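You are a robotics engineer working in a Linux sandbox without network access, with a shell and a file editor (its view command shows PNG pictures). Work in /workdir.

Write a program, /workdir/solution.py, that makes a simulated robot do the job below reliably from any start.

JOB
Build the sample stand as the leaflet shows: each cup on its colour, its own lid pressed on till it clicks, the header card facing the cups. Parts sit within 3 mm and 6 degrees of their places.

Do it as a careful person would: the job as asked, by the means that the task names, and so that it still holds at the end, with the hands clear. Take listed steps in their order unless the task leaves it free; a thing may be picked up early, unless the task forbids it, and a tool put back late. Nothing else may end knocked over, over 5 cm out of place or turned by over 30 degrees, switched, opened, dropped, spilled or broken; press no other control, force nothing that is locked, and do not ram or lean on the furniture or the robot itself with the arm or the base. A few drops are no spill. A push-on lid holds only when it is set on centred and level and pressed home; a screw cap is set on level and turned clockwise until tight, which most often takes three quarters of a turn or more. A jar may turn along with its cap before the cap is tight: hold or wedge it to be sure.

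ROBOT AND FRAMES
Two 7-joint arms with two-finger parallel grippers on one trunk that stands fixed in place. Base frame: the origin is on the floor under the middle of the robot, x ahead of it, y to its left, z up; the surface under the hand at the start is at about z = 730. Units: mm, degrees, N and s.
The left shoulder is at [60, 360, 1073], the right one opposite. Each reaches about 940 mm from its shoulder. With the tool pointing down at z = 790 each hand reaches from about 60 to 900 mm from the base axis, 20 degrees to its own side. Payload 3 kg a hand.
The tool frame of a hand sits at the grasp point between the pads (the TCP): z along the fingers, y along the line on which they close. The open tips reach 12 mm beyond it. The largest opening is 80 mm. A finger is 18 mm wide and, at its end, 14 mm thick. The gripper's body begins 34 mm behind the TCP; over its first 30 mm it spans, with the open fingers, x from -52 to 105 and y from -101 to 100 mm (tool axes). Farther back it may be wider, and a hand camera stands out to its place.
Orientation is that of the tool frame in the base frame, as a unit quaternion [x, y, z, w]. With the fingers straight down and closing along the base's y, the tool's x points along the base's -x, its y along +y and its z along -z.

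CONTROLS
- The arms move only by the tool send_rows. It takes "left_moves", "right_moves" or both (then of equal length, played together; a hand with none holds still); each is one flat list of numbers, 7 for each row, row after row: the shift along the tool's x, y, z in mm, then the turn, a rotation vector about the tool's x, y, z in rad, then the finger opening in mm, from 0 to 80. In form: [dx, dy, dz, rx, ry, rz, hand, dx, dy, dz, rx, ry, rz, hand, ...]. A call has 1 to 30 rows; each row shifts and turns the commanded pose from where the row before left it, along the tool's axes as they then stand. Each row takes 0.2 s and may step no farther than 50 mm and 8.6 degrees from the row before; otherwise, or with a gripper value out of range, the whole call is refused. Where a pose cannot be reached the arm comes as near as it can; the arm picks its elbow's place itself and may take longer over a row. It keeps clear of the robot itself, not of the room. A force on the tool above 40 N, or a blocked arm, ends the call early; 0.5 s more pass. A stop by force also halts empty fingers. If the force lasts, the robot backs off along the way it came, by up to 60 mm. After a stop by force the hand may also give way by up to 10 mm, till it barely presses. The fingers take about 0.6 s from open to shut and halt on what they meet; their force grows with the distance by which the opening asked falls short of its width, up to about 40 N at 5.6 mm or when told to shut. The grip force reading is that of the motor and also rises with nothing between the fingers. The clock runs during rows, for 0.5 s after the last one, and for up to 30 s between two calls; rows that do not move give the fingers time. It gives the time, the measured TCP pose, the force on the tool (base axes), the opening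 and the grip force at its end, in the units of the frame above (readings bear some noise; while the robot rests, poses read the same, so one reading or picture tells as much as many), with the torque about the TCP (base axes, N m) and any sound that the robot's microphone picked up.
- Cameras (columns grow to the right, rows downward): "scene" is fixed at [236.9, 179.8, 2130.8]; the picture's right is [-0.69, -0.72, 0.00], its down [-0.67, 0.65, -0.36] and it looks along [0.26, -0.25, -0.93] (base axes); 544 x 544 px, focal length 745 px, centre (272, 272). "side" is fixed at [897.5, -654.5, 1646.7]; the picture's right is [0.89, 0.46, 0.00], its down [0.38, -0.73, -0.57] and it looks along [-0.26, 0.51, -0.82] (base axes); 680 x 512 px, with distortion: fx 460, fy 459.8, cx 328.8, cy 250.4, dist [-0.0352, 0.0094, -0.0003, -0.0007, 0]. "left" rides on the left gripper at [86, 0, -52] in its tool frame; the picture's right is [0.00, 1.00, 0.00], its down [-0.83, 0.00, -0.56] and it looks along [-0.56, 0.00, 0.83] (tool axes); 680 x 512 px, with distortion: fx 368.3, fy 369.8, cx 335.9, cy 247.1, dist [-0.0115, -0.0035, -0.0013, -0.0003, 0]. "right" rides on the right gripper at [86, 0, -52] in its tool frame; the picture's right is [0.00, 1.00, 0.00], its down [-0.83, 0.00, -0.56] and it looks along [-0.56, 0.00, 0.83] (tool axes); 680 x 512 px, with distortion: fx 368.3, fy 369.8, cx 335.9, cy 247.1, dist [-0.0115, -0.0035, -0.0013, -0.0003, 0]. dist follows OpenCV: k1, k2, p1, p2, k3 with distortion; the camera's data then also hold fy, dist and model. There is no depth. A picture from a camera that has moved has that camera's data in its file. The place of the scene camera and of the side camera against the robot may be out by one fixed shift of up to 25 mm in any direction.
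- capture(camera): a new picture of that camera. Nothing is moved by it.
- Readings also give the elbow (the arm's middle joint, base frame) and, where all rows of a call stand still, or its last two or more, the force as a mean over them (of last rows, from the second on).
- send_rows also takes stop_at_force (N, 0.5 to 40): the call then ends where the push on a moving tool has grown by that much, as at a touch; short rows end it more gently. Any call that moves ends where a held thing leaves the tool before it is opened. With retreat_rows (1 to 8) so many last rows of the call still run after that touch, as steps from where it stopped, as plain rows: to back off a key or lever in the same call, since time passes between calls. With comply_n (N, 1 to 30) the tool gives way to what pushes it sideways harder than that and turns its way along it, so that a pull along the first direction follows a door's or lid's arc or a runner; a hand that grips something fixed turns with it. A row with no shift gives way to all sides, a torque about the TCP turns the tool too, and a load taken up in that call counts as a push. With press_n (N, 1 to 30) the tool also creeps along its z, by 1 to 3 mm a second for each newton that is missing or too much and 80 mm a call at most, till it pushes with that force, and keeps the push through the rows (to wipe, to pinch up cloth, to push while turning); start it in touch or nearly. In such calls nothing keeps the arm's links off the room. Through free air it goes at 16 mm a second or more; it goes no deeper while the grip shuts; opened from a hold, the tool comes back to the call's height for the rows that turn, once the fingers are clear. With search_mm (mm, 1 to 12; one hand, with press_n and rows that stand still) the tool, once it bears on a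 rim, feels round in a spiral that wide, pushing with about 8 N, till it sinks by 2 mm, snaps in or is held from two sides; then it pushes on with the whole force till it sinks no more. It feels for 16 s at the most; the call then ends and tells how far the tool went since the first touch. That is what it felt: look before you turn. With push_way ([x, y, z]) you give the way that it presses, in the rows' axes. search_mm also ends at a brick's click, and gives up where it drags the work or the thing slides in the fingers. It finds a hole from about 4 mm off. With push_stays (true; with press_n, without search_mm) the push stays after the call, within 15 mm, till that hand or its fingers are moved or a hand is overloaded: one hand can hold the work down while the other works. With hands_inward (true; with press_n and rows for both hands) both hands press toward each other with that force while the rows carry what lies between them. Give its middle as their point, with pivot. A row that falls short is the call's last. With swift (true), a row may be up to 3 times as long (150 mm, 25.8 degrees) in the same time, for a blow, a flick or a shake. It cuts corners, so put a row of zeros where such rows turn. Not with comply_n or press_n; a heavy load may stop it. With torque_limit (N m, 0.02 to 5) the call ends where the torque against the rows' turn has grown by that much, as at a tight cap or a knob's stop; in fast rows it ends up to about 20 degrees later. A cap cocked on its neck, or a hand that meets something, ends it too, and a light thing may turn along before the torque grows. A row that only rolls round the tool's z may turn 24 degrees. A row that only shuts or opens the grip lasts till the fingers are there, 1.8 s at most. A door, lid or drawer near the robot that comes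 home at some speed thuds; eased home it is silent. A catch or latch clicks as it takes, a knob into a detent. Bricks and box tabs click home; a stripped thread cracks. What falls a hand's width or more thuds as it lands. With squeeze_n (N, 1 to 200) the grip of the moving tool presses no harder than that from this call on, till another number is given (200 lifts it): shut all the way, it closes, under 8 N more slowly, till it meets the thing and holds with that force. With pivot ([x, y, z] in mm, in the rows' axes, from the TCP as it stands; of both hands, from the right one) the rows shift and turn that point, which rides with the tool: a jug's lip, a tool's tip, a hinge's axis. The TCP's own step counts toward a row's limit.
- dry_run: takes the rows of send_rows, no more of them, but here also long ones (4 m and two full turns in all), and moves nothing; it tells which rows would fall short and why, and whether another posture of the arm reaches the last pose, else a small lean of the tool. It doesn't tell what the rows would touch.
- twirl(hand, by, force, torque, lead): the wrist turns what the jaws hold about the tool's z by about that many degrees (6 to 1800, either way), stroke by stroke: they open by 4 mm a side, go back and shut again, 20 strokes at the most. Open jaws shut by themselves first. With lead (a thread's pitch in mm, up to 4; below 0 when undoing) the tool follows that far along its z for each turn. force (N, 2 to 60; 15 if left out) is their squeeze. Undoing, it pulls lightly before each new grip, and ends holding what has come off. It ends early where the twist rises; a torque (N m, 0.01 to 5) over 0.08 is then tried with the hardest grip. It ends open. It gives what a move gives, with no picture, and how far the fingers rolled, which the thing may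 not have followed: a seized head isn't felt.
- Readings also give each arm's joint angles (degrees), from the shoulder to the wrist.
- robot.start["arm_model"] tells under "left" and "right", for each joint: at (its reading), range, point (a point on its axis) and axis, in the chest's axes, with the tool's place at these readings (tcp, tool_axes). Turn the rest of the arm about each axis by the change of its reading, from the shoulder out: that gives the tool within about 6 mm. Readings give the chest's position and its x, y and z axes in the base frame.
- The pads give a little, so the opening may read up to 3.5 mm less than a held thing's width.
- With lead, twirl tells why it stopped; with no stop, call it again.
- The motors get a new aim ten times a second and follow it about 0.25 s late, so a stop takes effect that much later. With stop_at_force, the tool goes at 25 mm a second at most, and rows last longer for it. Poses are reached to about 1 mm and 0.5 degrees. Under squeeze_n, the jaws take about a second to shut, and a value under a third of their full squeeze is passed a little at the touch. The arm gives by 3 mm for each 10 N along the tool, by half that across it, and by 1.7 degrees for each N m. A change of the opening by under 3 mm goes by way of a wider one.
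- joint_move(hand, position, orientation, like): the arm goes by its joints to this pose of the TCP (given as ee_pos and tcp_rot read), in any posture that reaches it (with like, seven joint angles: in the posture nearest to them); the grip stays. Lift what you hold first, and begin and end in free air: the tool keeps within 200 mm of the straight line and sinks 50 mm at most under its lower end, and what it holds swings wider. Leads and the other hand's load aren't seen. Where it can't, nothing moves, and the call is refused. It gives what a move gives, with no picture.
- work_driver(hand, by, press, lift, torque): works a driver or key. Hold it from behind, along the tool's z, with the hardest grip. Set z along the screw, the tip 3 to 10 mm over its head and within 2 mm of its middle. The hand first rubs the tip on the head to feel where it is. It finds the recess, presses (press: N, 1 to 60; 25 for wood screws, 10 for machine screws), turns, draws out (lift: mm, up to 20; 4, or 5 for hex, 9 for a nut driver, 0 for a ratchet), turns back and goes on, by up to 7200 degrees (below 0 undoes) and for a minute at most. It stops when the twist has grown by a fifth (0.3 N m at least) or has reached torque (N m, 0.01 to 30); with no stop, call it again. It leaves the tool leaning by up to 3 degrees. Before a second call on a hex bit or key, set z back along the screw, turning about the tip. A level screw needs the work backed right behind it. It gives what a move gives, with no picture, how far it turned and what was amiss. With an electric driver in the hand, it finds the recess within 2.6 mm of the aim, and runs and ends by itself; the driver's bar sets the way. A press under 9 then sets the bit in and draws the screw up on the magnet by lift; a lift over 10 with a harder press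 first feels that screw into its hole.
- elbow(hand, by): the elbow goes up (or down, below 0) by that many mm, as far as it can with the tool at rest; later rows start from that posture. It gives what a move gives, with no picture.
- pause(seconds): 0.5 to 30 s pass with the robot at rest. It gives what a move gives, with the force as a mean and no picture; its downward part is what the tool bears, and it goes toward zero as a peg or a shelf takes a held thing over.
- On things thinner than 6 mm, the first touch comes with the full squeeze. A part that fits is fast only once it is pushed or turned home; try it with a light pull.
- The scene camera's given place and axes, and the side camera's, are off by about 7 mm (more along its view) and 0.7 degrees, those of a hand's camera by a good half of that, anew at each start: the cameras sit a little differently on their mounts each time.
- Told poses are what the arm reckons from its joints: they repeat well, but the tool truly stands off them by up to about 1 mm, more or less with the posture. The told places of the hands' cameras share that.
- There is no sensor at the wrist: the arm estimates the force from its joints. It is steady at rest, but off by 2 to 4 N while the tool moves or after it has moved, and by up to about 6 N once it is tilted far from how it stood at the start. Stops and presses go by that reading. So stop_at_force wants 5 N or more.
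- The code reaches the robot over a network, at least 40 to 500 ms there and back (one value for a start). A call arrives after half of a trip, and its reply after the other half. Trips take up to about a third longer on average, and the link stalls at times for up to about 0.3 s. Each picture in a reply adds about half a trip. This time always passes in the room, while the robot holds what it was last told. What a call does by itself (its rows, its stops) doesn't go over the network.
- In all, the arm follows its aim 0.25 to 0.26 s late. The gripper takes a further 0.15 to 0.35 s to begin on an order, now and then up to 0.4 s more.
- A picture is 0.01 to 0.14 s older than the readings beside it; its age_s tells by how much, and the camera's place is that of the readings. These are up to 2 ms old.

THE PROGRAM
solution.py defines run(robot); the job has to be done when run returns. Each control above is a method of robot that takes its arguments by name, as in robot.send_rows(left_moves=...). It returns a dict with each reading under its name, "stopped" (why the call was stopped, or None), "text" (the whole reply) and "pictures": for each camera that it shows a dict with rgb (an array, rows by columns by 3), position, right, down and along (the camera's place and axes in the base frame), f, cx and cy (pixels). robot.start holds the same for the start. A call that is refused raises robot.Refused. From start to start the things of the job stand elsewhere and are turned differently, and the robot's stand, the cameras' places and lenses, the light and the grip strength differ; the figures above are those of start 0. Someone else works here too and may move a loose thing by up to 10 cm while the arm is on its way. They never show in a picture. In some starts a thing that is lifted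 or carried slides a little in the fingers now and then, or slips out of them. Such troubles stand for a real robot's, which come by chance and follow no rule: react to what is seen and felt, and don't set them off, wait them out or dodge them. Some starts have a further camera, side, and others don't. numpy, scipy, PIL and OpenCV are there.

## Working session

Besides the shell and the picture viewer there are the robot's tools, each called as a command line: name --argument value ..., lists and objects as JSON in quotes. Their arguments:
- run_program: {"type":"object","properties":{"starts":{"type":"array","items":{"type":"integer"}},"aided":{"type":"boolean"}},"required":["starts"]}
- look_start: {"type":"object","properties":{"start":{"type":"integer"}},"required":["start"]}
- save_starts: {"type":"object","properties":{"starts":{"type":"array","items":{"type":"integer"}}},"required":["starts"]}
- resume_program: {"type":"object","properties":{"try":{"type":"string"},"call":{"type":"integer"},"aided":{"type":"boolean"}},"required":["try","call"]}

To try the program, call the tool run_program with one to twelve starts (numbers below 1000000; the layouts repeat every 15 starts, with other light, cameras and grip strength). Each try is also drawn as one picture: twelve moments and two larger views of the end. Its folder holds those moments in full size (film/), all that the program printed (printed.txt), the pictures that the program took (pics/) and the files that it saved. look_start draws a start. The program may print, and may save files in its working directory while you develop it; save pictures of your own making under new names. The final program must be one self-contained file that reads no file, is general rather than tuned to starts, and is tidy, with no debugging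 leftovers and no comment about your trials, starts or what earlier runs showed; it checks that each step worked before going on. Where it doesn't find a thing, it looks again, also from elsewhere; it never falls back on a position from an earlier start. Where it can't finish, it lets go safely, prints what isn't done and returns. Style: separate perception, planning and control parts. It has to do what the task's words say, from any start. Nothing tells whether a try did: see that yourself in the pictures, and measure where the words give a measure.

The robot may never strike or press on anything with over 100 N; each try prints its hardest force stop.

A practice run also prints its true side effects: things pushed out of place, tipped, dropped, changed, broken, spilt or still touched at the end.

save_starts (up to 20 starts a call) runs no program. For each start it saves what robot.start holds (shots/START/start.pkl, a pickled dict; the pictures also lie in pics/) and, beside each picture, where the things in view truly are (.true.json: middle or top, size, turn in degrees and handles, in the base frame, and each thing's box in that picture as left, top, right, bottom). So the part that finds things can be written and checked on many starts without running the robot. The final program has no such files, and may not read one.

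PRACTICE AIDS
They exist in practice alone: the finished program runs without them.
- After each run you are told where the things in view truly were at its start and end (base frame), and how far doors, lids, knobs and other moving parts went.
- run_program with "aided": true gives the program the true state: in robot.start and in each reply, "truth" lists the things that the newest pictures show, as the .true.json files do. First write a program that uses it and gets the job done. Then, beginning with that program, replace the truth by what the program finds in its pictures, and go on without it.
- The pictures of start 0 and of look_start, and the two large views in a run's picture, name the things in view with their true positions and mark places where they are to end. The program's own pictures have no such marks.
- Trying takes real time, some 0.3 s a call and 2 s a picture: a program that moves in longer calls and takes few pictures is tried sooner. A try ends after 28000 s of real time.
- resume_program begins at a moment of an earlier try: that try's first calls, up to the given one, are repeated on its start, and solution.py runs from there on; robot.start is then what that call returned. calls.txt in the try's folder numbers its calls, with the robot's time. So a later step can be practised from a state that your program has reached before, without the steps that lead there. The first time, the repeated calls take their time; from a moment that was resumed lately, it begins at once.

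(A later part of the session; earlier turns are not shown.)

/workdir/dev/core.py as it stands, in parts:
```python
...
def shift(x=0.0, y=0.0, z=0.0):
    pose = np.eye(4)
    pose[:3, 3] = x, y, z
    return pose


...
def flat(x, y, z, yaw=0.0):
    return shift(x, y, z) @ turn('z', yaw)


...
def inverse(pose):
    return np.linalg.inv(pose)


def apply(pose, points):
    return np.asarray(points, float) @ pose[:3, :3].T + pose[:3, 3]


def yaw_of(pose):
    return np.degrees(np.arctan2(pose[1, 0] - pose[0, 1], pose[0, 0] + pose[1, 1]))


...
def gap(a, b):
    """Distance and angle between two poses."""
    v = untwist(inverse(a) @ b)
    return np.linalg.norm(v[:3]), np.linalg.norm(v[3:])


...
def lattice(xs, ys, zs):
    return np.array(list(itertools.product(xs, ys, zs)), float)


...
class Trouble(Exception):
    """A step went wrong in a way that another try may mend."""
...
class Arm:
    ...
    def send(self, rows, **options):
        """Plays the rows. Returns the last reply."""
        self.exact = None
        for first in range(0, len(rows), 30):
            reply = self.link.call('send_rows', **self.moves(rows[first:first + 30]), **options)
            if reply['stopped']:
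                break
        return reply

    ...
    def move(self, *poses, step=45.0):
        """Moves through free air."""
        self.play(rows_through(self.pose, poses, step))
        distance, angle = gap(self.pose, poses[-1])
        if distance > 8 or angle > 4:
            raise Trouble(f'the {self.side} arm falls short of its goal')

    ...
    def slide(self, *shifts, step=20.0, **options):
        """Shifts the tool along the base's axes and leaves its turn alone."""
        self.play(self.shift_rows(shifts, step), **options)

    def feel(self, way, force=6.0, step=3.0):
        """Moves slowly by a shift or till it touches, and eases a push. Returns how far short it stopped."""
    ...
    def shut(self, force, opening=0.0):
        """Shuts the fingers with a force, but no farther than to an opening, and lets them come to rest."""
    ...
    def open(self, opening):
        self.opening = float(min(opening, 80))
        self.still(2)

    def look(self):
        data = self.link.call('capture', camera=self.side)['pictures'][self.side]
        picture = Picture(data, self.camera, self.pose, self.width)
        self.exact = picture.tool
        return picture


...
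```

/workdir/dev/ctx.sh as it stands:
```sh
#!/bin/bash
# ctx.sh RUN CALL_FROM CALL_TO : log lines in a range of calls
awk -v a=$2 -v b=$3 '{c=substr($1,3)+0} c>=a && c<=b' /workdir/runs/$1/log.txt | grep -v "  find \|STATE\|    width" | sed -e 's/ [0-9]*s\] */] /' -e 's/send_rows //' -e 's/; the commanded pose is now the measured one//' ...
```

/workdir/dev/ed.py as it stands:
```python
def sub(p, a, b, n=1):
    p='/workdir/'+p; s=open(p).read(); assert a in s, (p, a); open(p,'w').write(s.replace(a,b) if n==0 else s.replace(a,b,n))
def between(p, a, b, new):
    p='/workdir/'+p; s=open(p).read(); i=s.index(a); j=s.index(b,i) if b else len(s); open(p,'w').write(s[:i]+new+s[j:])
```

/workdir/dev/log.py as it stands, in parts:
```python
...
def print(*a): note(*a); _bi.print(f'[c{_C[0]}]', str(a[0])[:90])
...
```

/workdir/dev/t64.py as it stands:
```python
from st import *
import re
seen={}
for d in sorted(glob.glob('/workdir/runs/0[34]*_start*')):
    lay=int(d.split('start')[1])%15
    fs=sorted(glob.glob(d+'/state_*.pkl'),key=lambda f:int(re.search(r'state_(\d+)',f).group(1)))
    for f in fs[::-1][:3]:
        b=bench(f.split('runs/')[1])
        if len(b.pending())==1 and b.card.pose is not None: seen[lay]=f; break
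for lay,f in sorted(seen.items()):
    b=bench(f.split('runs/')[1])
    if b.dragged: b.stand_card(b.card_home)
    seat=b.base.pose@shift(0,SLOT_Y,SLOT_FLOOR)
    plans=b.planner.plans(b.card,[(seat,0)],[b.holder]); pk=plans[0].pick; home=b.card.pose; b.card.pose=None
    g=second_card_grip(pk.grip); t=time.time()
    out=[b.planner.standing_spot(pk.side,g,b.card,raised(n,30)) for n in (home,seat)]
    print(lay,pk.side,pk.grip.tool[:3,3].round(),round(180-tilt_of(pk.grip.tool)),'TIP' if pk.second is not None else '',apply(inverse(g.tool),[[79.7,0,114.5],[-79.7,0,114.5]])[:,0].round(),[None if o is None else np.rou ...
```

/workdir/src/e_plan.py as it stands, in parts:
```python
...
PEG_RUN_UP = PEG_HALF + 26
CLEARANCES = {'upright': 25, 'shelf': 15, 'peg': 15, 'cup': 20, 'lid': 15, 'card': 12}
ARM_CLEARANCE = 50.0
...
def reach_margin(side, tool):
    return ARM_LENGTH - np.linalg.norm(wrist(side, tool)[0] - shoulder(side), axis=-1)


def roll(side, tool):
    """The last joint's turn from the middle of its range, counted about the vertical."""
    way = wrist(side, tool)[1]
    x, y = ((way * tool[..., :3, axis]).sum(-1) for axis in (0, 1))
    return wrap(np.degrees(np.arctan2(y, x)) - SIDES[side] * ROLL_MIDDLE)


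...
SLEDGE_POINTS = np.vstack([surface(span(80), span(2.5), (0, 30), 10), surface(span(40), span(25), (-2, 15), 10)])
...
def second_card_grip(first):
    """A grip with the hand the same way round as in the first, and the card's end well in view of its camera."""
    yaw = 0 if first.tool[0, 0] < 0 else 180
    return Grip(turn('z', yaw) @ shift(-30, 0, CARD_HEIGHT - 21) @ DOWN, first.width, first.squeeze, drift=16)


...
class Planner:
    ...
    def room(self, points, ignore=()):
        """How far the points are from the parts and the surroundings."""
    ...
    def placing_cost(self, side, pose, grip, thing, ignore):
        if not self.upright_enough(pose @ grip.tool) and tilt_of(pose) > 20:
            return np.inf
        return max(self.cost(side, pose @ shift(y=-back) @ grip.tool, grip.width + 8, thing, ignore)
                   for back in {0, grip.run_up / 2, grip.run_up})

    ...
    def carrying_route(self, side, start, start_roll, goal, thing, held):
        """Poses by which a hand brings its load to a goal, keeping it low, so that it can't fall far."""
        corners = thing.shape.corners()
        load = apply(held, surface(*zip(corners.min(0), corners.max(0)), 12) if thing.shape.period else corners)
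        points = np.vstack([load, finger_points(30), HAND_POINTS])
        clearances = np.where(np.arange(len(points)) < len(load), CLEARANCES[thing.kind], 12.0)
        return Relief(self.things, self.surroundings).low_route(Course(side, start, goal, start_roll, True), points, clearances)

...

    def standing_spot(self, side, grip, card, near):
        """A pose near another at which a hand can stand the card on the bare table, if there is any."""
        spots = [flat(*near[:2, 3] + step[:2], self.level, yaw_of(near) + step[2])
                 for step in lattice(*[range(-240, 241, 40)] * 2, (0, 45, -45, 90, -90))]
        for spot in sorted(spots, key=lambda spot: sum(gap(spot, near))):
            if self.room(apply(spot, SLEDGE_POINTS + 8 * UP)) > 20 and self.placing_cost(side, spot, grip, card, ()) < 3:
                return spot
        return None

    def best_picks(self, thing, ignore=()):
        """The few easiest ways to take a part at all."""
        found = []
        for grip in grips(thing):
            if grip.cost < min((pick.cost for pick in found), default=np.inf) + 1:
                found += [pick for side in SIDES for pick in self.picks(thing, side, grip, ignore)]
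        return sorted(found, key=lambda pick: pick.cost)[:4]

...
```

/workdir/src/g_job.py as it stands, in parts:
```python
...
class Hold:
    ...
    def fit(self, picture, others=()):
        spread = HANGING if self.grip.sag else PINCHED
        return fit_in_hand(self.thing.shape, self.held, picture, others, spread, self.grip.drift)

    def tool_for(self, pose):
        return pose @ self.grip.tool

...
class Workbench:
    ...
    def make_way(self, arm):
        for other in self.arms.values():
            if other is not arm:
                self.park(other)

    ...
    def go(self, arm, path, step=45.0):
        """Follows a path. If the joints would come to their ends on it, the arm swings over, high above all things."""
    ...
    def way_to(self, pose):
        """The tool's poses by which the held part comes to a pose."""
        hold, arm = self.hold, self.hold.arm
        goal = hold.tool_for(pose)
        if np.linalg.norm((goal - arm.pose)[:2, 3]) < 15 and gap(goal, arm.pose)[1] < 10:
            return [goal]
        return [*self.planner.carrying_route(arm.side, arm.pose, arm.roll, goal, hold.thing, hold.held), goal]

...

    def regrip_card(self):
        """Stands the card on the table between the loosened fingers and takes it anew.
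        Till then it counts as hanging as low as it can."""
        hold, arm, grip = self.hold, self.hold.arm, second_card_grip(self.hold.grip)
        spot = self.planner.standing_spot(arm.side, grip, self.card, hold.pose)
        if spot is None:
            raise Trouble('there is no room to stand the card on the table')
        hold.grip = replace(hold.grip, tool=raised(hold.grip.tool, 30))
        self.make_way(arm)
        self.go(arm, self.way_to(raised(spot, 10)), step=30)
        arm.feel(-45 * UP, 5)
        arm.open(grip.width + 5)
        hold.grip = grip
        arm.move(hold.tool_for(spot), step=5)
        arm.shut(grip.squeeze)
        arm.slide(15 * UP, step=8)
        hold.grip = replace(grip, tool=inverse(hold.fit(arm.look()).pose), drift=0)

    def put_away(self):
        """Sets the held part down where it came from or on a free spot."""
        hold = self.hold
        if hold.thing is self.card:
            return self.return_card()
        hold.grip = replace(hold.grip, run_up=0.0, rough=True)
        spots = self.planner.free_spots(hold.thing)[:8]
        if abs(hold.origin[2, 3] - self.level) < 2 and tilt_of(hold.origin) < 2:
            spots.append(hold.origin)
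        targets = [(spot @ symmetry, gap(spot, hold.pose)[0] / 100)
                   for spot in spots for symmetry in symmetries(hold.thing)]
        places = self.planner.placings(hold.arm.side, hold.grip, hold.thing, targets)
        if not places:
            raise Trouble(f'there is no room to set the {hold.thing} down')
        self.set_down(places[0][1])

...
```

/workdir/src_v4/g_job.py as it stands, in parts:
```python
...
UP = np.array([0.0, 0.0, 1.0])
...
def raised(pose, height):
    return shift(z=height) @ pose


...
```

run_program --starts '[8,0,14,7]'

```text
start 8: the program ran to its end; ended at 240 s after 122 calls; force stops 0; side effects: none; picture: runs/044_start8/film.png
truly, at the start (base frame, mm): sample stand base middle [589.0, 15.0, 741.0], turned -90.0 degrees; holed shelf middle [703.0, -22.0, 734.0], turned -90.0 degrees; wooden upright middle [781.0, 161.0, 758.0], turned -78.0 degrees; dark cross peg middle [782.0, 91.0, 734.0], turned -96.0 degrees; wooden upright middle [658.0, 367.0, 758.0], turned 100.0 degrees; dark cross peg middle [778.0, -195.0, 734.0], turned 178.0 degrees; header card middle [881.0, -260.0, 793.0], turned -85.0 degrees; yellow sample cup middle [645.0, 269.0, 751.0], turned -175.0 degrees; green sample cup middle [431.0, -6.0, 753.0], turned 155.0 degrees; red sample cup middle [863.0, 345.0, 755.0], turned -24.0 degrees; blue sample cup middle [462.0, 263.0, 758.0], turned -75.0 degrees; black sample cup middle [545.0, 422.0, 762.0], turned -43.0 degrees; yellow cup lid middle [459.0, -282.0, 737.0], turned -125.0 degrees; green cup lid middle [747.0, -324.0, 737.0], turned 67.0 degrees; red cup lid middle [428.0, -196.0, 737.0], turned -117.0 degrees; blue cup lid middle [630.0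, -346.0, 737.0], turned 89.0 degrees
truly, at the end (base frame, mm): sample stand base middle [589.0, 15.0, 741.0], turned -90.0 degrees; holed shelf middle [703.0, -22.0, 734.0], turned -90.0 degrees; wooden upright middle [781.0, 161.0, 758.0], turned -78.0 degrees; dark cross peg middle [782.0, 91.0, 734.0], turned -96.0 degrees; wooden upright middle [658.0, 367.0, 758.0], turned 100.0 degrees; dark cross peg middle [778.0, -195.0, 734.0], turned 178.0 degrees; header card middle [623.0, 15.0, 797.0], turned -90.0 degrees; yellow sample cup middle [645.0, 269.0, 751.0], turned -175.0 degrees; green sample cup middle [431.0, -6.0, 753.0], turned 155.0 degrees; red sample cup middle [863.0, 345.0, 755.0], turned -24.0 degrees; blue sample cup middle [462.0, 263.0, 758.0], turned -75.0 degrees; black sample cup middle [545.0, 422.0, 762.0], turned -43.0 degrees; yellow cup lid middle [459.0, -282.0, 737.0], turned -125.0 degrees; green cup lid middle [747.0, -324.0, 737.0], turned 67.0 degrees; red cup lid middle [428.0, -196.0, 737.0], turned -117.0 degrees; blue cup lid middle [630.0, -346.0, 737.0], turned 89.0 degrees
[c51] OFF
[c62] Trouble: the card has slid in the fingers.
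[c121] The stand is built.

start 0: the program ran to its end; ended at 338 s after 130 calls; force stops 0; side effects: none; picture: runs/044_start0/film.png
truly, at the start (base frame, mm): sample stand base middle [596.0, -132.0, 741.0], turned -89.0 degrees; holed shelf middle [711.0, -126.0, 734.0], turned -90.0 degrees; wooden upright middle [776.0, 225.0, 758.0], turned -89.0 degrees; dark cross peg middle [715.0, -371.0, 734.0], turned 46.0 degrees; wooden upright middle [775.0, -176.0, 758.0], turned 3.0 degrees; dark cross peg middle [820.0, -378.0, 734.0], turned 66.0 degrees; header card middle [932.0, -378.0, 793.0], turned -103.0 degrees; yellow sample cup middle [669.0, 212.0, 751.0], turned 154.0 degrees; green sample cup middle [393.0, -62.0, 753.0], turned 42.0 degrees; red sample cup middle [411.0, 181.0, 755.0], turned 42.0 degrees; blue sample cup middle [506.0, 122.0, 758.0], turned 125.0 degrees; black sample cup middle [651.0, 117.0, 762.0], turned -179.0 degrees; yellow cup lid middle [433.0, -273.0, 737.0], turned 142.0 degrees; green cup lid middle [637.0, -462.0, 737.0], turned -15.0 degrees; red cup lid middle [483.0, -136.0, 737.0], turned -143.0 degrees; blue cup lid middle [720.0, -505.0, 737.0], turned -113.0 degrees
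truly, at the end (base frame, mm): sample stand base middle [596.0, -132.0, 741.0], turned -89.0 degrees; holed shelf middle [711.0, -126.0, 734.0], turned -90.0 degrees; wooden upright middle [776.0, 225.0, 758.0], turned -89.0 degrees; dark cross peg middle [715.0, -371.0, 734.0], turned 46.0 degrees; wooden upright middle [775.0, -176.0, 758.0], turned 3.0 degrees; dark cross peg middle [820.0, -378.0, 734.0], turned 66.0 degrees; header card middle [629.0, -132.0, 797.0], turned -89.0 degrees; yellow sample cup middle [669.0, 212.0, 751.0], turned 154.0 degrees; green sample cup middle [393.0, -62.0, 753.0], turned 42.0 degrees; red sample cup middle [411.0, 181.0, 755.0], turned 42.0 degrees; blue sample cup middle [506.0, 122.0, 758.0], turned 125.0 degrees; black sample cup middle [651.0, 117.0, 762.0], turned -179.0 degrees; yellow cup lid middle [433.0, -273.0, 737.0], turned 142.0 degrees; green cup lid middle [637.0, -462.0, 737.0], turned -15.0 degrees; red cup lid middle [483.0, -136.0, 737.0], turned -143.0 degrees; blue cup lid middle [720.0, -505.0, 737.0], turned -113.0 degrees
[c51] OFF
[c62] Trouble: the card has slid in the fingers.
[c130] The stand is built.

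start 14: the program ran to its end; ended at 627 s after 287 calls; force stops 0; side effects: none; picture: runs/044_start14/film.png
truly, at the start (base frame, mm): sample stand base middle [607.0, -19.0, 741.0], turned -88.0 degrees; holed shelf middle [709.0, -30.0, 734.0], turned -89.0 degrees; wooden upright middle [812.0, -149.0, 758.0], turned -78.0 degrees; dark cross peg middle [665.0, 225.0, 734.0], turned 8.0 degrees; wooden upright middle [724.0, 228.0, 758.0], turned -21.0 degrees; dark cross peg middle [637.0, -323.0, 734.0], turned 65.0 degrees; header card middle [941.0, -252.0, 793.0], turned -120.0 degrees; yellow sample cup middle [577.0, 259.0, 751.0], turned 78.0 degrees; green sample cup middle [467.0, 293.0, 753.0], turned 177.0 degrees; red sample cup middle [689.0, 400.0, 755.0], turned 147.0 degrees; blue sample cup middle [512.0, 365.0, 758.0], turned 173.0 degrees; black sample cup middle [422.0, 186.0, 762.0], turned 26.0 degrees; yellow cup lid middle [406.0, -100.0, 737.0], turned 159.0 degrees; green cup lid middle [776.0, -289.0, 737.0], turned -14.0 degrees; red cup lid middle [466.0, 26.0, 737.0], turned 59.0 degrees; blue cup lid middle [843.0, -417.0, 737.0], turned 97.0 degrees
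truly, at the end (base frame, mm): sample stand base middle [578.0, -18.0, 741.0], turned -97.0 degrees; holed shelf middle [683.0, -34.0, 734.0], turned -88.0 degrees; wooden upright middle [650.0, 71.0, 763.0], turned -21.0 degrees; dark cross peg middle [665.0, 225.0, 734.0], turned 8.0 degrees; wooden upright middle [724.0, 228.0, 758.0], turned -21.0 degrees; dark cross peg middle [637.0, -323.0, 734.0], turned 65.0 degrees; header card middle [612.0, -22.0, 797.0], turned -97.0 degrees; yellow sample cup middle [577.0, 259.0, 751.0], turned 78.0 degrees; green sample cup middle [467.0, 293.0, 753.0], turned 177.0 degrees; red sample cup middle [689.0, 400.0, 755.0], turned 147.0 degrees; blue sample cup middle [512.0, 365.0, 758.0], turned 173.0 degrees; black sample cup middle [422.0, 186.0, 762.0], turned 26.0 degrees; yellow cup lid middle [406.0, -100.0, 737.0], turned 159.0 degrees; green cup lid middle [776.0, -289.0, 737.0], turned -14.0 degrees; red cup lid middle [466.0, 26.0, 737.0], turned 59.0 degrees; blue cup lid middle [843.0, -417.0, 737.0], turned 97.0 degrees
[c51] OFF
[c65] Trouble: the card has slid in the fingers.
[c125] Trouble: the stand is not where it was.
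[c205] Trouble: the card has slid in the fingers.
[c287] The stand is built.

start 7: the program ran to its end; ended at 250 s after 122 calls; force stops 0; side effects: none; picture: runs/044_start7/film.png
truly, at the start (base frame, mm): sample stand base middle [493.0, 10.0, 741.0], turned 94.0 degrees; holed shelf middle [712.0, 65.0, 734.0], turned -90.0 degrees; wooden upright middle [785.0, 123.0, 758.0], turned -97.0 degrees; dark cross peg middle [912.0, -151.0, 734.0], turned 39.0 degrees; wooden upright middle [681.0, 302.0, 758.0], turned 116.0 degrees; dark cross peg middle [659.0, -83.0, 734.0], turned -2.0 degrees; header card middle [833.0, -168.0, 793.0], turned -80.0 degrees; yellow sample cup middle [789.0, 297.0, 751.0], turned -36.0 degrees; green sample cup middle [474.0, 335.0, 753.0], turned 88.0 degrees; red sample cup middle [777.0, 394.0, 755.0], turned 33.0 degrees; blue sample cup middle [394.0, 431.0, 758.0], turned -97.0 degrees; black sample cup middle [628.0, 380.0, 762.0], turned 109.0 degrees; yellow cup lid middle [432.0, -366.0, 737.0], turned -44.0 degrees; green cup lid middle [372.0, -133.0, 737.0], turned 19.0 degrees; red cup lid middle [720.0, -194.0, 737.0], turned -85.0 degrees; blue cup lid middle [607.0, 139.0, 737.0], turned -66.0 degrees
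truly, at the end (base frame, mm): sample stand base middle [493.0, 10.0, 741.0], turned 94.0 degrees; holed shelf middle [712.0, 65.0, 734.0], turned -90.0 degrees; wooden upright middle [785.0, 123.0, 758.0], turned -97.0 degrees; dark cross peg middle [912.0, -151.0, 734.0], turned 39.0 degrees; wooden upright middle [681.0, 302.0, 758.0], turned 116.0 degrees; dark cross peg middle [659.0, -83.0, 734.0], turned -2.0 degrees; header card middle [459.0, 8.0, 797.0], turned 94.0 degrees; yellow sample cup middle [789.0, 297.0, 751.0], turned -36.0 degrees; green sample cup middle [474.0, 335.0, 753.0], turned 88.0 degrees; red sample cup middle [777.0, 394.0, 755.0], turned 33.0 degrees; blue sample cup middle [394.0, 431.0, 758.0], turned -97.0 degrees; black sample cup middle [628.0, 380.0, 762.0], turned 109.0 degrees; yellow cup lid middle [432.0, -366.0, 737.0], turned -44.0 degrees; green cup lid middle [372.0, -133.0, 737.0], turned 19.0 degrees; red cup lid middle [720.0, -194.0, 737.0], turned -85.0 degrees; blue cup lid middle [607.0, 139.0, 737.0], turned -66.0 degrees
[c51] OFF
[c62] Trouble: the card has slid in the fingers.
[c66] Trouble: the right arm falls short of its goal.
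[c121] The stand is built.
```

```bash
cd /workdir; cat /tmp/bash_jobs.1000/f154a5808524/stdout | tail -8; cmp dev/core.py /tmp/core_new.py; dev/ctx.sh 044_start14 51 130 190; echo; dev/ctx.sh 044_start7 58 70 190; grep -h "REGRIP\|misfit card\|BACK OUT" runs/044_start{8,0,7}/log.txt | cut -c1-150
```

```text
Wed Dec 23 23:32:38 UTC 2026
3
ok
same plans
[c51 p14] OFF [11.34 0. -6.86]
[c51 p14] OFF [11.34 0. -6.86]
[c51 p14] TAKE card right cost 9.2 at [ 901. -319. 833.] lean 20 roll 17 w 5.0 22 TIP [-7.9, 21.4, 28.1, 106.5, -12.5, 54.9, -139.5]
[c54 p15] see card agree 0.88/633 moved [-0.04 0.14 -0.49 -0.07 0. 0.1 ]
[c56 p15] settle [-0.01 0.21 0.53 0.15 -0.14 0. ]
[c57 p15] feel short -0.74 F [-0.4 -0.6 -0.4]
[c60 p15] shut 4.4 36.8
[c62 p16] hand card agree 0.58/81 moved [-0.12 -0.31 0.33 -0.59 -4.84 -0.22]
[c62 p16] lifted card 4.4 37.2
[c65 p17] hand card agree 0.67/138 moved [-2.07 0.08 18.39 0.61 -7.72 0.26]
[c65 p17] Trouble: the card has slid in the fingers.
[c66 p17] still held True
[c66 p17] BACK OUT card
[c69 p17] {'stop_at_force': 5} stopped in row 11 (right hand): touch
[c69 p17] feel short 19.9 F [ 0.3 -0.3 -1. ]
[c73 p17] shut 4.4 37.1
[c75 p18] REGRIP [39.92 -0.01 93.47] [ 9.92 0.01 0.03 -0.01 0.85 0.03] 0.8896551724137931
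[c98 p25] SEARCH upright 0.24 (array([634.2, 50.8, 755.2]), np.float64(96.4))
[c98 p25] SEARCH blue lid 0.0 None
[c98 p25] SEARCH black lid 0.15 (array([1011. , 356.1, 772.4]), np.float64(51.8))
[c98 p25] SEARCH peg 0.44 (array([481.7, 425. , 755.1]), np.float64(46.8))
[c104 p26] SWING True left [-11.4, -27.5, -14.0, 153.8, -7.6, 53.3, -19.0]
[c116 p30] SEARCH upright 0.24 (array([633.7, 48.1, 755.6]), np.float64(88.2))
[c122 p31] hand card agree 0.85/144 moved [ 0.08 0.05 0.77 -0.02 1.27 -0.04]
[c125 p32] hand card agree 0.94/146 moved [ 0.33 0.05 -0.01 0.11 -0.23 0.03]
[c125 p32] follow stand agree 0.15/313 moved [ 0.12 0.51 -0.04 0. -0. -0.03]
[c125 p32] Trouble: the stand is not where it was.
[c126 p32] still held True
[c126 p32] BACK OUT card
[c129 p32] {'stop_at_force': 5} stopped in row 16 (right hand): touch
[c129 p32] feel short 4.4 F [-0.6 0.4 1.5]

[c58 p15] feel short -0.99 F [1. 0.2 0.3]
[c60 p15] shut 4.5 27.1
[c62 p16] hand card agree 0.83/235 moved [-4.41 -0.26 6.86 -0.49 34.3 -0.12]
[c62 p16] Trouble: the card has slid in the fingers.
[c63 p16] still held True
[c63 p16] BACK OUT card
[c64 p16] dry_run {} right hand would fall short: row 11, 12 (row 11: the arm is stretched; short by 10.0 mm and 0.0 degrees; no clear posture reaches the last pose from here; it does with t
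[c64 p16] NOT REACHED right [17.2, 64.4, -9.0, 48.4, 9.0, 67.8, 89.2]
[c65 p16] SWING False right [16.4, 60.9, -9.2, 37.0, 8.3, 82.6, 90.1]
[c66 p16] {} right hand out of reach, approached as far as the arm can: row 15 (row 15: the arm is stretched; short by 9.0 mm and 0.0 degrees)
[c66 p16] Trouble: the right arm falls short of its goal.
[c67 p16] still held True
[c67 p16] BACK OUT card
[c70 p16] feel short -0.1 F [ 0.3 -0.1 0.9]
[c63 p16 321s]   BACK OUT card
[c73 p17 347s]   REGRIP [36.31  0.12 94.57] [ 6.31 -0.12 -1.07 -0.11 -0.16 -0.16] 0.9796747967479674
[c113 p27 480s]   misfit card 1.98 [ 1.23  0.66 -0.67 -0.07 -0.46 -0.11]
[c117 p28 487s]   misfit card 0.7 [0.05 0.46 0.44 0.14 0.1  0.12]
[c63 p16 326s]   BACK OUT card
[c72 p17 347s]   REGRIP [20.86  0.04 93.24] [-9.14 -0.04  0.26  0.1   0.09 -0.03] 0.9731182795698925
[c122 p32 709s]   misfit card 0.89 [-0.3   0.39  0.08 -0.11  0.32 -0.02]
[c126 p33 717s]   misfit card 1.03 [0.16 0.64 0.13 0.49 0.29 0.06]
[c63 p16 318s]   BACK OUT card
[c67 p16 328s]   BACK OUT card
[c76 p17 345s]   REGRIP [-17.22   0.02  94.79] [-12.78   0.02  -1.29  -0.11  -0.35   0.09] 0.9043478260869565
[c113 p27 531s]   misfit card 1.79 [ 0.91  0.01 -1.21  0.21  0.11  0.11]
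[c117 p28 540s]   misfit card 1.13 [-0.42  0.17 -0.58  0.38  0.28  0.14]
```

View /workdir/runs/044_start14/film.png

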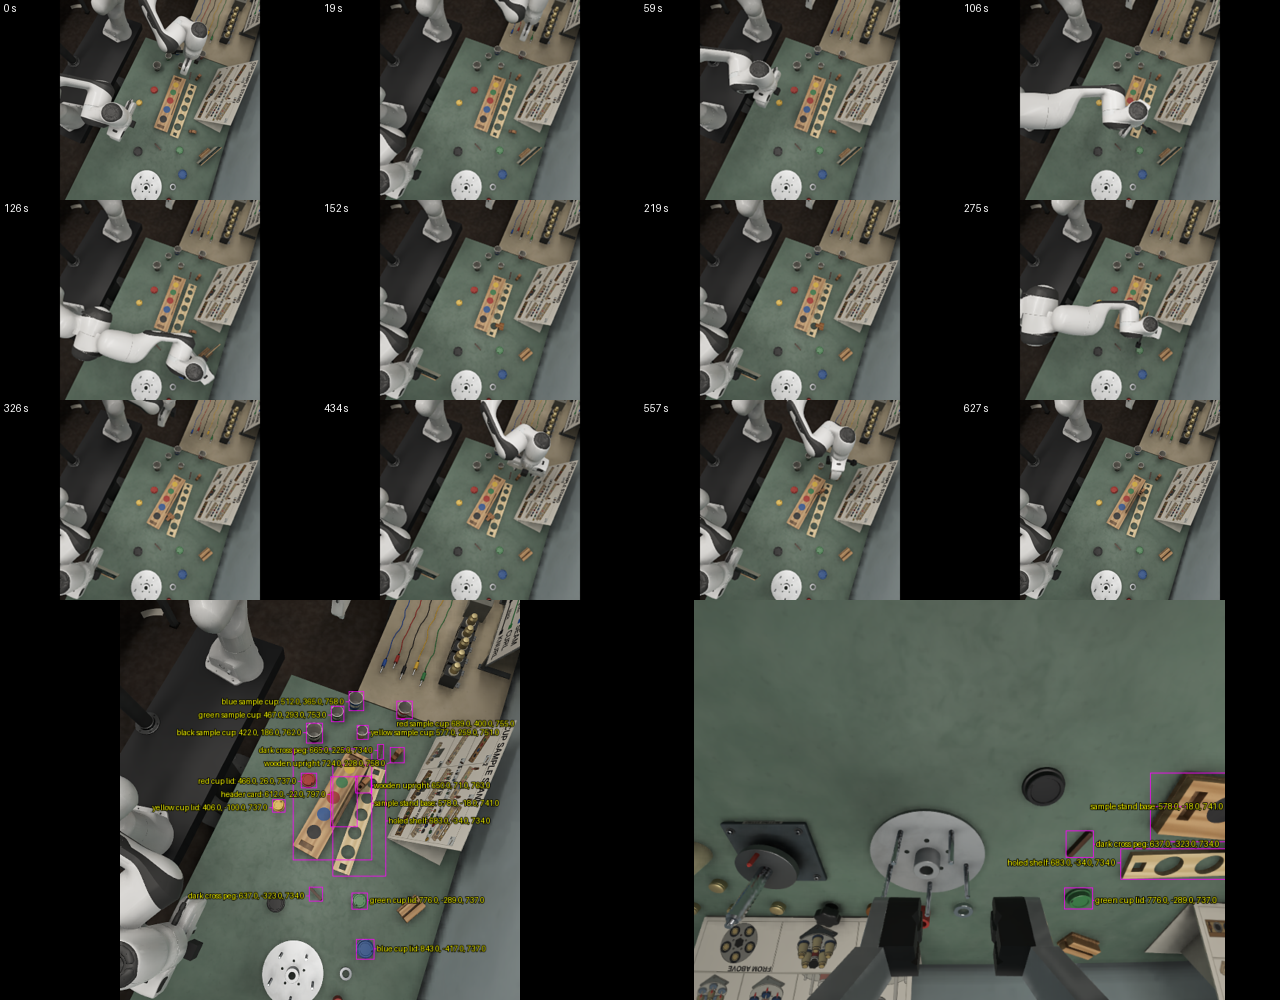

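```bash
cd /workdir/dev; python3 - <<'EOF'
from ed import *
sub('src/e_plan.py',"'lid': 15, 'card': 12}","'lid': 15, 'card': 35}")
between('src/e_plan.py','    def standing_spot','    def best_picks','''    def standing_spot(self, side, ways, card, near):
        """A pose near another at which the card can stand on the bare table in each of some grips, if there is any."""
        spots = [flat(*near[:2, 3] + step[:2], self.level, yaw_of(near) + step[2])
                 for step in lattice(*[range(-240, 241, 40)] * 2, (0, 45, -45, 90, -90))]
        for spot in sorted(spots, key=lambda spot: sum(gap(spot, near))):
            if self.room(apply(spot, SLEDGE_POINTS + 8 * UP)) > 20:
                if all(self.placing_cost(side, spot, grip, card, ()) < 1 for grip in ways):
                    return spot
        return None

''')
between('src/g_job.py','    def regrip_card','    def put_away','''    def regrip_card(self):
        """Stands the card on the table between the loosened fingers, and takes it anew."""
        hold, arm, grip = self.hold, self.hold.arm, second_card_grip(self.hold.grip)
        spot = self.planner.standing_spot(arm.side, (hold.grip, grip), self.card, hold.pose)
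        if spot is None:
            raise Trouble('there is no room to stand the card on the table')
        self.make_way(arm)
        self.go(arm, self.way_to(raised(spot, 40)), step=30)
        arm.feel(-45 * UP, 5)
        arm.open(grip.width + 5)
        hold.grip = grip
        arm.move(hold.tool_for(spot), step=5)
        arm.shut(grip.squeeze)
        arm.slide(15 * UP, step=8)
        hold.grip = replace(grip, tool=inverse(hold.fit(arm.look()).pose), drift=0)

''')
EOF
./build.sh; sed -i 's/standing_spot(pk.side,g,/standing_spot(pk.side,(pk.grip,g),/' t64.py; cat >> t64.py <<'EOF'
    start=pk.second if pk.second is not None else pk.tool; start=shift(*25*(start@inverse(pk.grip.tool))[:3,2])@start
    goal=raised(seat@shift(0,8,0),27)@pk.grip.tool
    path=np.array(b.planner.carrying_route(pk.side,start,roll(pk.side,start),goal,b.card,inverse(pk.grip.tool)))
    print('    route',len(path),'start margin',reach_margin(pk.side,start).round(),'least',reach_margin(pk.side,path).min().round(),'top',path[:,2,3].max().round())
EOF
python3 t64.py | sed 's/np.float64//g; s/array//g'; cd ..; dev/ctx.sh 043_start21 1090 1108 170; grep -n "Trouble\|SEARCH\|DROP" runs/043_start21/log.txt | cut -c1-130 | tail -16
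```

```text
0 right [ 0.  0. 94.] 0 TIP [  50. -110.] [([120.,   0.]), ([81.,  0.])] [(4.7)] 0.9
    route 23 start margin 46.0 least 47.0 top 880.0
1 right [ 0.  0. 94.] 0  [  50. -110.] [([90.,  0.]), ([81.,  0.])] [(4.9)] 0.3
    route 20 start margin 64.0 least 64.0 top 881.0
2 right [ 0.  0. 94.] 0  [  50. -110.] [([80.,  0.]), ([81.,  0.])] [(5.2)] 0.4
    route 20 start margin 38.0 least 38.0 top 880.0
3 right [ 0.  0. 94.] 0 TIP [  50. -110.] [([120.,   0.]), ([81.,  0.])] [(5.2)] 0.3
    route 53 start margin 31.0 least 32.0 top 880.0
4 right [ 0.  0. 94.] 0  [  50. -110.] [([80.,  0.]), ([81.,  0.])] [(5.0)] 0.3
    route 24 start margin 30.0 least 30.0 top 880.0
5 right [ 0.  0. 94.] 0 TIP [  50. -110.] [([80.,  0.]), ([81.,  0.])] [(4.1)] 0.3
    route 25 start margin 23.0 least 23.0 top 881.0
6 right [ 0.  0. 94.] 0  [  50. -110.] [([80.,  0.]), ([81.,  0.])] [(5.0)] 0.2
    route 24 start margin 39.0 least 39.0 top 880.0
7 right [ 0.  0. 94.] 0  [-110.   50.] [([90.,  0.]), ([81.,  0.])] [(1.3)] 0.3
    route 43 start margin 12.0 least 12.0 top 880.0
8 left [ 0.  0. 94.] 0  [-110.   50.] [([81.,  3.]), ([81.,  0.])] [(1.3)] 0.3
    route 2 start margin 132.0 least 131.0 top 904.0
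10 right [ 0.  0. 94.] 0 TIP [-110.   50.] [([113.,  45.]), ([81.,  0.])] [(1.3)] 0.3
    route 47 start margin 22.0 least 23.0 top 880.0
11 right [ 0.  0. 94.] 0  [  50. -110.] [([80.,  0.]), ([81.,  0.])] [(5.9)] 0.2
    route 29 start margin 48.0 least 48.0 top 946.0
12 right [ 0.  0. 94.] 0 TIP [-110.   50.] [([80.,  1.]), ([81.,  0.])] [(1.3)] 0.2
    route 55 start margin 44.0 least 46.0 top 880.0
13 right [ 0.  0. 94.] 0 TIP [  50. -110.] [([80.,  0.]), ([80.,  0.])] [(5.0)] 0.3
    route 20 start margin 25.0 least 25.0 top 879.0
14 right [ 65.   0. 104.] 15 TIP [  50. -110.] [([120.,   0.]), ([81.,  0.])] [(5.0)] 0.4
    route 19 start margin 27.0 least 28.0 top 891.0
[c1090 p267] {'stop_at_force': 5} stopped in row 5 (right hand): touch
[c1090 p267] feel short 3.8 F [-0.9 0.4 2.6]
[c1091 p267] {'press_n': 14} heard: snap
[c1091 p267] press 14 None [578.3 -28.3 807.5] F [-2.7 -2.2 13.2] w 53.2
[c1095 p268] follow stand agree 0.80/951 moved [-0.03 -0.07 -0.48 0. -0.02 -0.02]
[c1095 p268] see red lid agree 0.85/155 moved [ 0.14 0.32 -0.41 0.08 0.22 -0. ]
[c1095 p268] see red lid agree 0.85/155 moved [ 0.14 0.32 -0.41 0.08 0.22 -0. ]
[c1095 p268] misfit red lid 0.63 [ 0.14 0.32 -0.41 0.08 0.22 -0. ]
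[c1095 p268] see red lid agree 0.79/155 moved [-0.19 -0.04 -0. -0. 0. -0. ]
[c1096 p268] TAKE blue lid right cost 0.0 at [ 532. -311. 743.] lean 0 roll -6 w 55.8 70 [30.0, 27.6, 2.8, 113.2, -2.1, 39.0, -25.8]
[c1099 p269] see blue lid agree 0.86/155 moved [ 0.73 0.33 -0.3 -0. 0. -0.01]
[c1101 p269] settle [-0.55 -0.52 -0.79 -0.21 -0.09 0.36]
[c1102 p269] feel short -0.31 F [-0.6 0. 1.8]
[c1103 p269] {'squeeze_n': 20} stopped in row 1 (right hand): the force on the tool passed its limit at 40 N (the readings are from after the stop)
[c1104 p269] shut 64.1 0.1
[c1104 p269] Trouble: the fingers missed the blue lid.
[c1104 p269] still held False
[c1104 p269] still held False
[c1104 p269] still held False
[c1104 p269] still held False
61:[c96 p23 236s] Trouble: dropped for practice.
77:[c168 p41 362s]   SEARCH upright 0.6 (array([ 585.9, -198.7,  779.8]), np.float64(0.1))
125:[c205 p49 437s] Trouble: the shelf is not in the fingers as it was taken.
294:[c440 p104 878s] Trouble: the green cup is not where it was.
388:[c571 p139 1130s] Trouble: the blue cup is not in the fingers as it was taken.
454:[c694 p169 1333s] DROP black cup [-17.  23.   0.]
455:[c698 p169 1337s] Trouble: dropped for practice.
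464:[c773 p191 1464s]   SEARCH black cup 0.55 (array([ 559.5, -141.1,  808.8]), np.float64(0.3))
515:[c812 p199 1545s] DROP yellow lid [-0. 13.  0.]
516:[c816 p199 1550s] Trouble: dropped for practice.
524:[c884 p217 1667s]   SEARCH yellow lid 0.31 (array([580.1, 109.8, 796. ]), np.float64(47.2))
531:[c918 p227 1769s]   SEARCH yellow lid 0.27 (array([579.1, 110.5, 795. ]), np.float64(72.5))
543:[c918 p227 1775s] Trouble: the yellow lid is not to be seen.
551:[c982 p245 1921s]   SEARCH yellow lid 0.29 (array([578.4, 110.2, 794.5]), np.float64(78.3))
558:[c1016 p255 2019s]   SEARCH yellow lid 0.54 (array([578.4, 109.3, 797.5]), np.float64(29.2))
648:[c1104 p269 2209s] Trouble: the fingers missed the blue lid.
```

```bash
cd /workdir; grep -B6 "passed its limit" runs/0[34]*/log.txt | grep "TAKE\|limit\|feel short\|settle" | sed 's/runs\///; s/\/log.txt//; s/  */ /g; s/send_rows //; s/the force on the tool passed its limit//' | cut -c1-140 | tail -50; grep -c "TAKE.*lid" runs/0[34]*/log.txt | awk -F: '{s+=$2} END {print s, "lid takes"}'
```

```text
030_start12:[c277 p79 781s] Trouble: the right arm was stopped in row 2 (right hand):  at 45 N (the readings are from after the stop); the c
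030_start12:[c279 p79 795s] {} stopped in row 2 (right hand):  at 51 N (the readings are from after the stop); the commanded pose is now the
030_start12:[c279 p79 795s] Trouble: the right arm was stopped in row 2 (right hand):  at 51 N (the readings are from after the stop); the c
030_start12:[c281 p79 808s] {} stopped in row 2 (right hand):  at 52 N (the readings are from after the stop); the commanded pose is now the
030_start12:[c281 p79 808s] Trouble: the right arm was stopped in row 2 (right hand):  at 52 N (the readings are from after the stop); the c
030_start12:[c283 p79 823s] {} stopped in row 2 (right hand):  at 54 N (the readings are from after the stop); the commanded pose is now the
030_start12:[c283 p79 823s] Stopped: the right arm was stopped in row 2 (right hand):  at 54 N (the readings are from after the stop); the c
030_start13:[c342 p95 931s] {} stopped in row 10 (right hand):  at 48 N (the readings are from after the stop); the commanded pose is now th
030_start13:[c342 p95 931s] Trouble: the right arm was stopped in row 10 (right hand):  at 48 N (the readings are from after the stop); the 
030_start13:[c344 p95 942s] {} stopped in row 3 (right hand):  at 57 N (the readings are from after the stop); the commanded pose is now the
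030_start13:[c344 p95 942s] Trouble: the right arm was stopped in row 3 (right hand):  at 57 N (the readings are from after the stop); the c
030_start13:[c346 p95 955s] {} stopped in row 3 (right hand):  at 43 N (the readings are from after the stop); the commanded pose is now the
030_start13:[c346 p95 955s] Trouble: the right arm was stopped in row 3 (right hand):  at 43 N (the readings are from after the stop); the c
030_start13:[c348 p95 969s] {} stopped in row 3 (right hand):  at 43 N (the readings are from after the stop); the commanded pose is now the
030_start13:[c348 p95 969s] Trouble: the right arm was stopped in row 3 (right hand):  at 43 N (the readings are from after the stop); the c
030_start13:[c350 p95 982s] {} stopped in row 2 (right hand):  at 40 N (the readings are from after the stop); the commanded pose is now the
030_start13:[c350 p95 982s] Stopped: the right arm was stopped in row 2 (right hand):  at 40 N (the readings are from after the stop); the c
030_start15-[c102 p31 310s] TAKE peg right cost 0.0 at [ 731. -385. 743.] lean 0 roll -87 w 8.8 23 
030_start15-[c107 p32 321s] settle [-0.71 0.08 -0.4 0. -0. 0.09]
030_start15-[c108 p32 323s] feel short 0.1 F [ 0.5 -0.1 3.3]
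030_start15:[c109 p32 324s] {'squeeze_n': 20} stopped in row 1 (right hand):  at 40 N (the readings are from after the stop); the commanded 
030_start25:[c326 p89 927s] {} stopped in row 9 (right hand):  at 42 N (the readings are from after the stop); the commanded pose is now the
030_start25:[c326 p89 927s] Trouble: the right arm was stopped in row 9 (right hand):  at 42 N (the readings are from after the stop); the c
030_start25:[c328 p89 944s] {} heard: pop | stopped in row 5 (right hand):  at 40 N (the readings are from after the stop); the commanded po
030_start25:[c328 p89 944s] Trouble: the right arm was stopped in row 5 (right hand):  at 40 N (the readings are from after the stop); the c
030_start5-[c581 p177 1649s] TAKE black lid right cost 0.0 at [ 602. -312. 743.] lean 0 roll 10 w 59.0 73 
030_start5-[c585 p178 1657s] settle [ 0.09 0.1 0.39 -0.31 0.08 -0.06]
030_start5-[c586 p178 1659s] feel short 0.61 F [1. 2.1 2.1]
030_start5:[c587 p178 1660s] {'squeeze_n': 20} stopped in row 1 (right hand):  at 40 N (the readings are from after the stop); the commanded
032_start18-[c398 p98 1048s] settle [ 0.17 -0.17 0.26 0.01 0.29 -0.21]
032_start18-[c399 p98 1051s] feel short 2.4 F [-0.8 0.3 0.5]
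032_start18:[c400 p98 1056s] {'press_n': 14} stopped in row 5 (right hand):  at 40 N (the readings are from after the stop); the commanded p
032_start25-[c555 p132 1498s] TAKE black lid right cost 0.0 at [ 431. -333. 743.] lean 0 roll 26 w 59.0 73 [-2.7, 45.1, 53.8, 107.1, -46.0, 
032_start25-[c561 p133 1506s] settle [ 0.29 -0.01 -0.14 0.27 0.21 0.09]
032_start25:[c562 p133 1508s] {'stop_at_force': 7} stopped in row 7 (right hand):  at 40 N (the readings are from after the stop); the comma
040_start17-[c316 p76 683s] TAKE red cup left cost 0.0 at [477. 429. 771.] lean 0 roll -53 w 50.0 64 [29.6, 22.9, -6.4, 123.7, 3.6, 33.9, -6
040_start17-[c321 p77 694s] settle [-0.31 0.05 0.23 0.32 0.16 0.18]
040_start17-[c322 p77 696s] feel short 0.07 F [1.5 0.2 2.5]
040_start17:[c323 p77 698s] {'squeeze_n': 200} stopped in row 2 (left hand):  at 40 N (the readings are from after the stop); the commanded 
042_start18:[c39 p0 47s] {} stopped in row 17 (left hand):  at 71 N (the readings are from after the stop); the commanded pose is now the me
042_start18:[c39 p0 47s] RESULT the left arm was stopped in row 17 (left hand):  at 71 N (the readings are from after the stop); the command
043_start21-[c1096 p268 2199s] TAKE blue lid right cost 0.0 at [ 532. -311. 743.] lean 0 roll -6 w 55.8 70 [30.0, 27.6, 2.8, 113.2, -2.1, 39
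043_start21-[c1101 p269 2205s] settle [-0.55 -0.52 -0.79 -0.21 -0.09 0.36]
043_start21-[c1102 p269 2207s] feel short -0.31 F [-0.6 0. 1.8]
043_start21:[c1103 p269 2208s] {'squeeze_n': 20} stopped in row 1 (right hand):  at 40 N (the readings are from after the stop); the command
043_start24-[c457 p114 997s] feel short -0.05 F [1.1 1.7 0.3]
043_start24:[c463 p115 1014s] {} stopped in row 8 (left hand):  at 61 N (the readings are from after the stop); the commanded pose is now th
043_start24:[c463 p115 1014s] Trouble: the left arm was stopped in row 8 (left hand):  at 61 N (the readings are from after the stop); the c
043_start24:[c467 p115 1023s] {} stopped in row 2 (left hand):  at 61 N (the readings are from after the stop); the commanded pose is now th
043_start24:[c470 p115 1030s] {} stopped in row 3 (left hand):  at 56 N (the readings are from after the stop); the commanded pose is now th
159 lid takes
```

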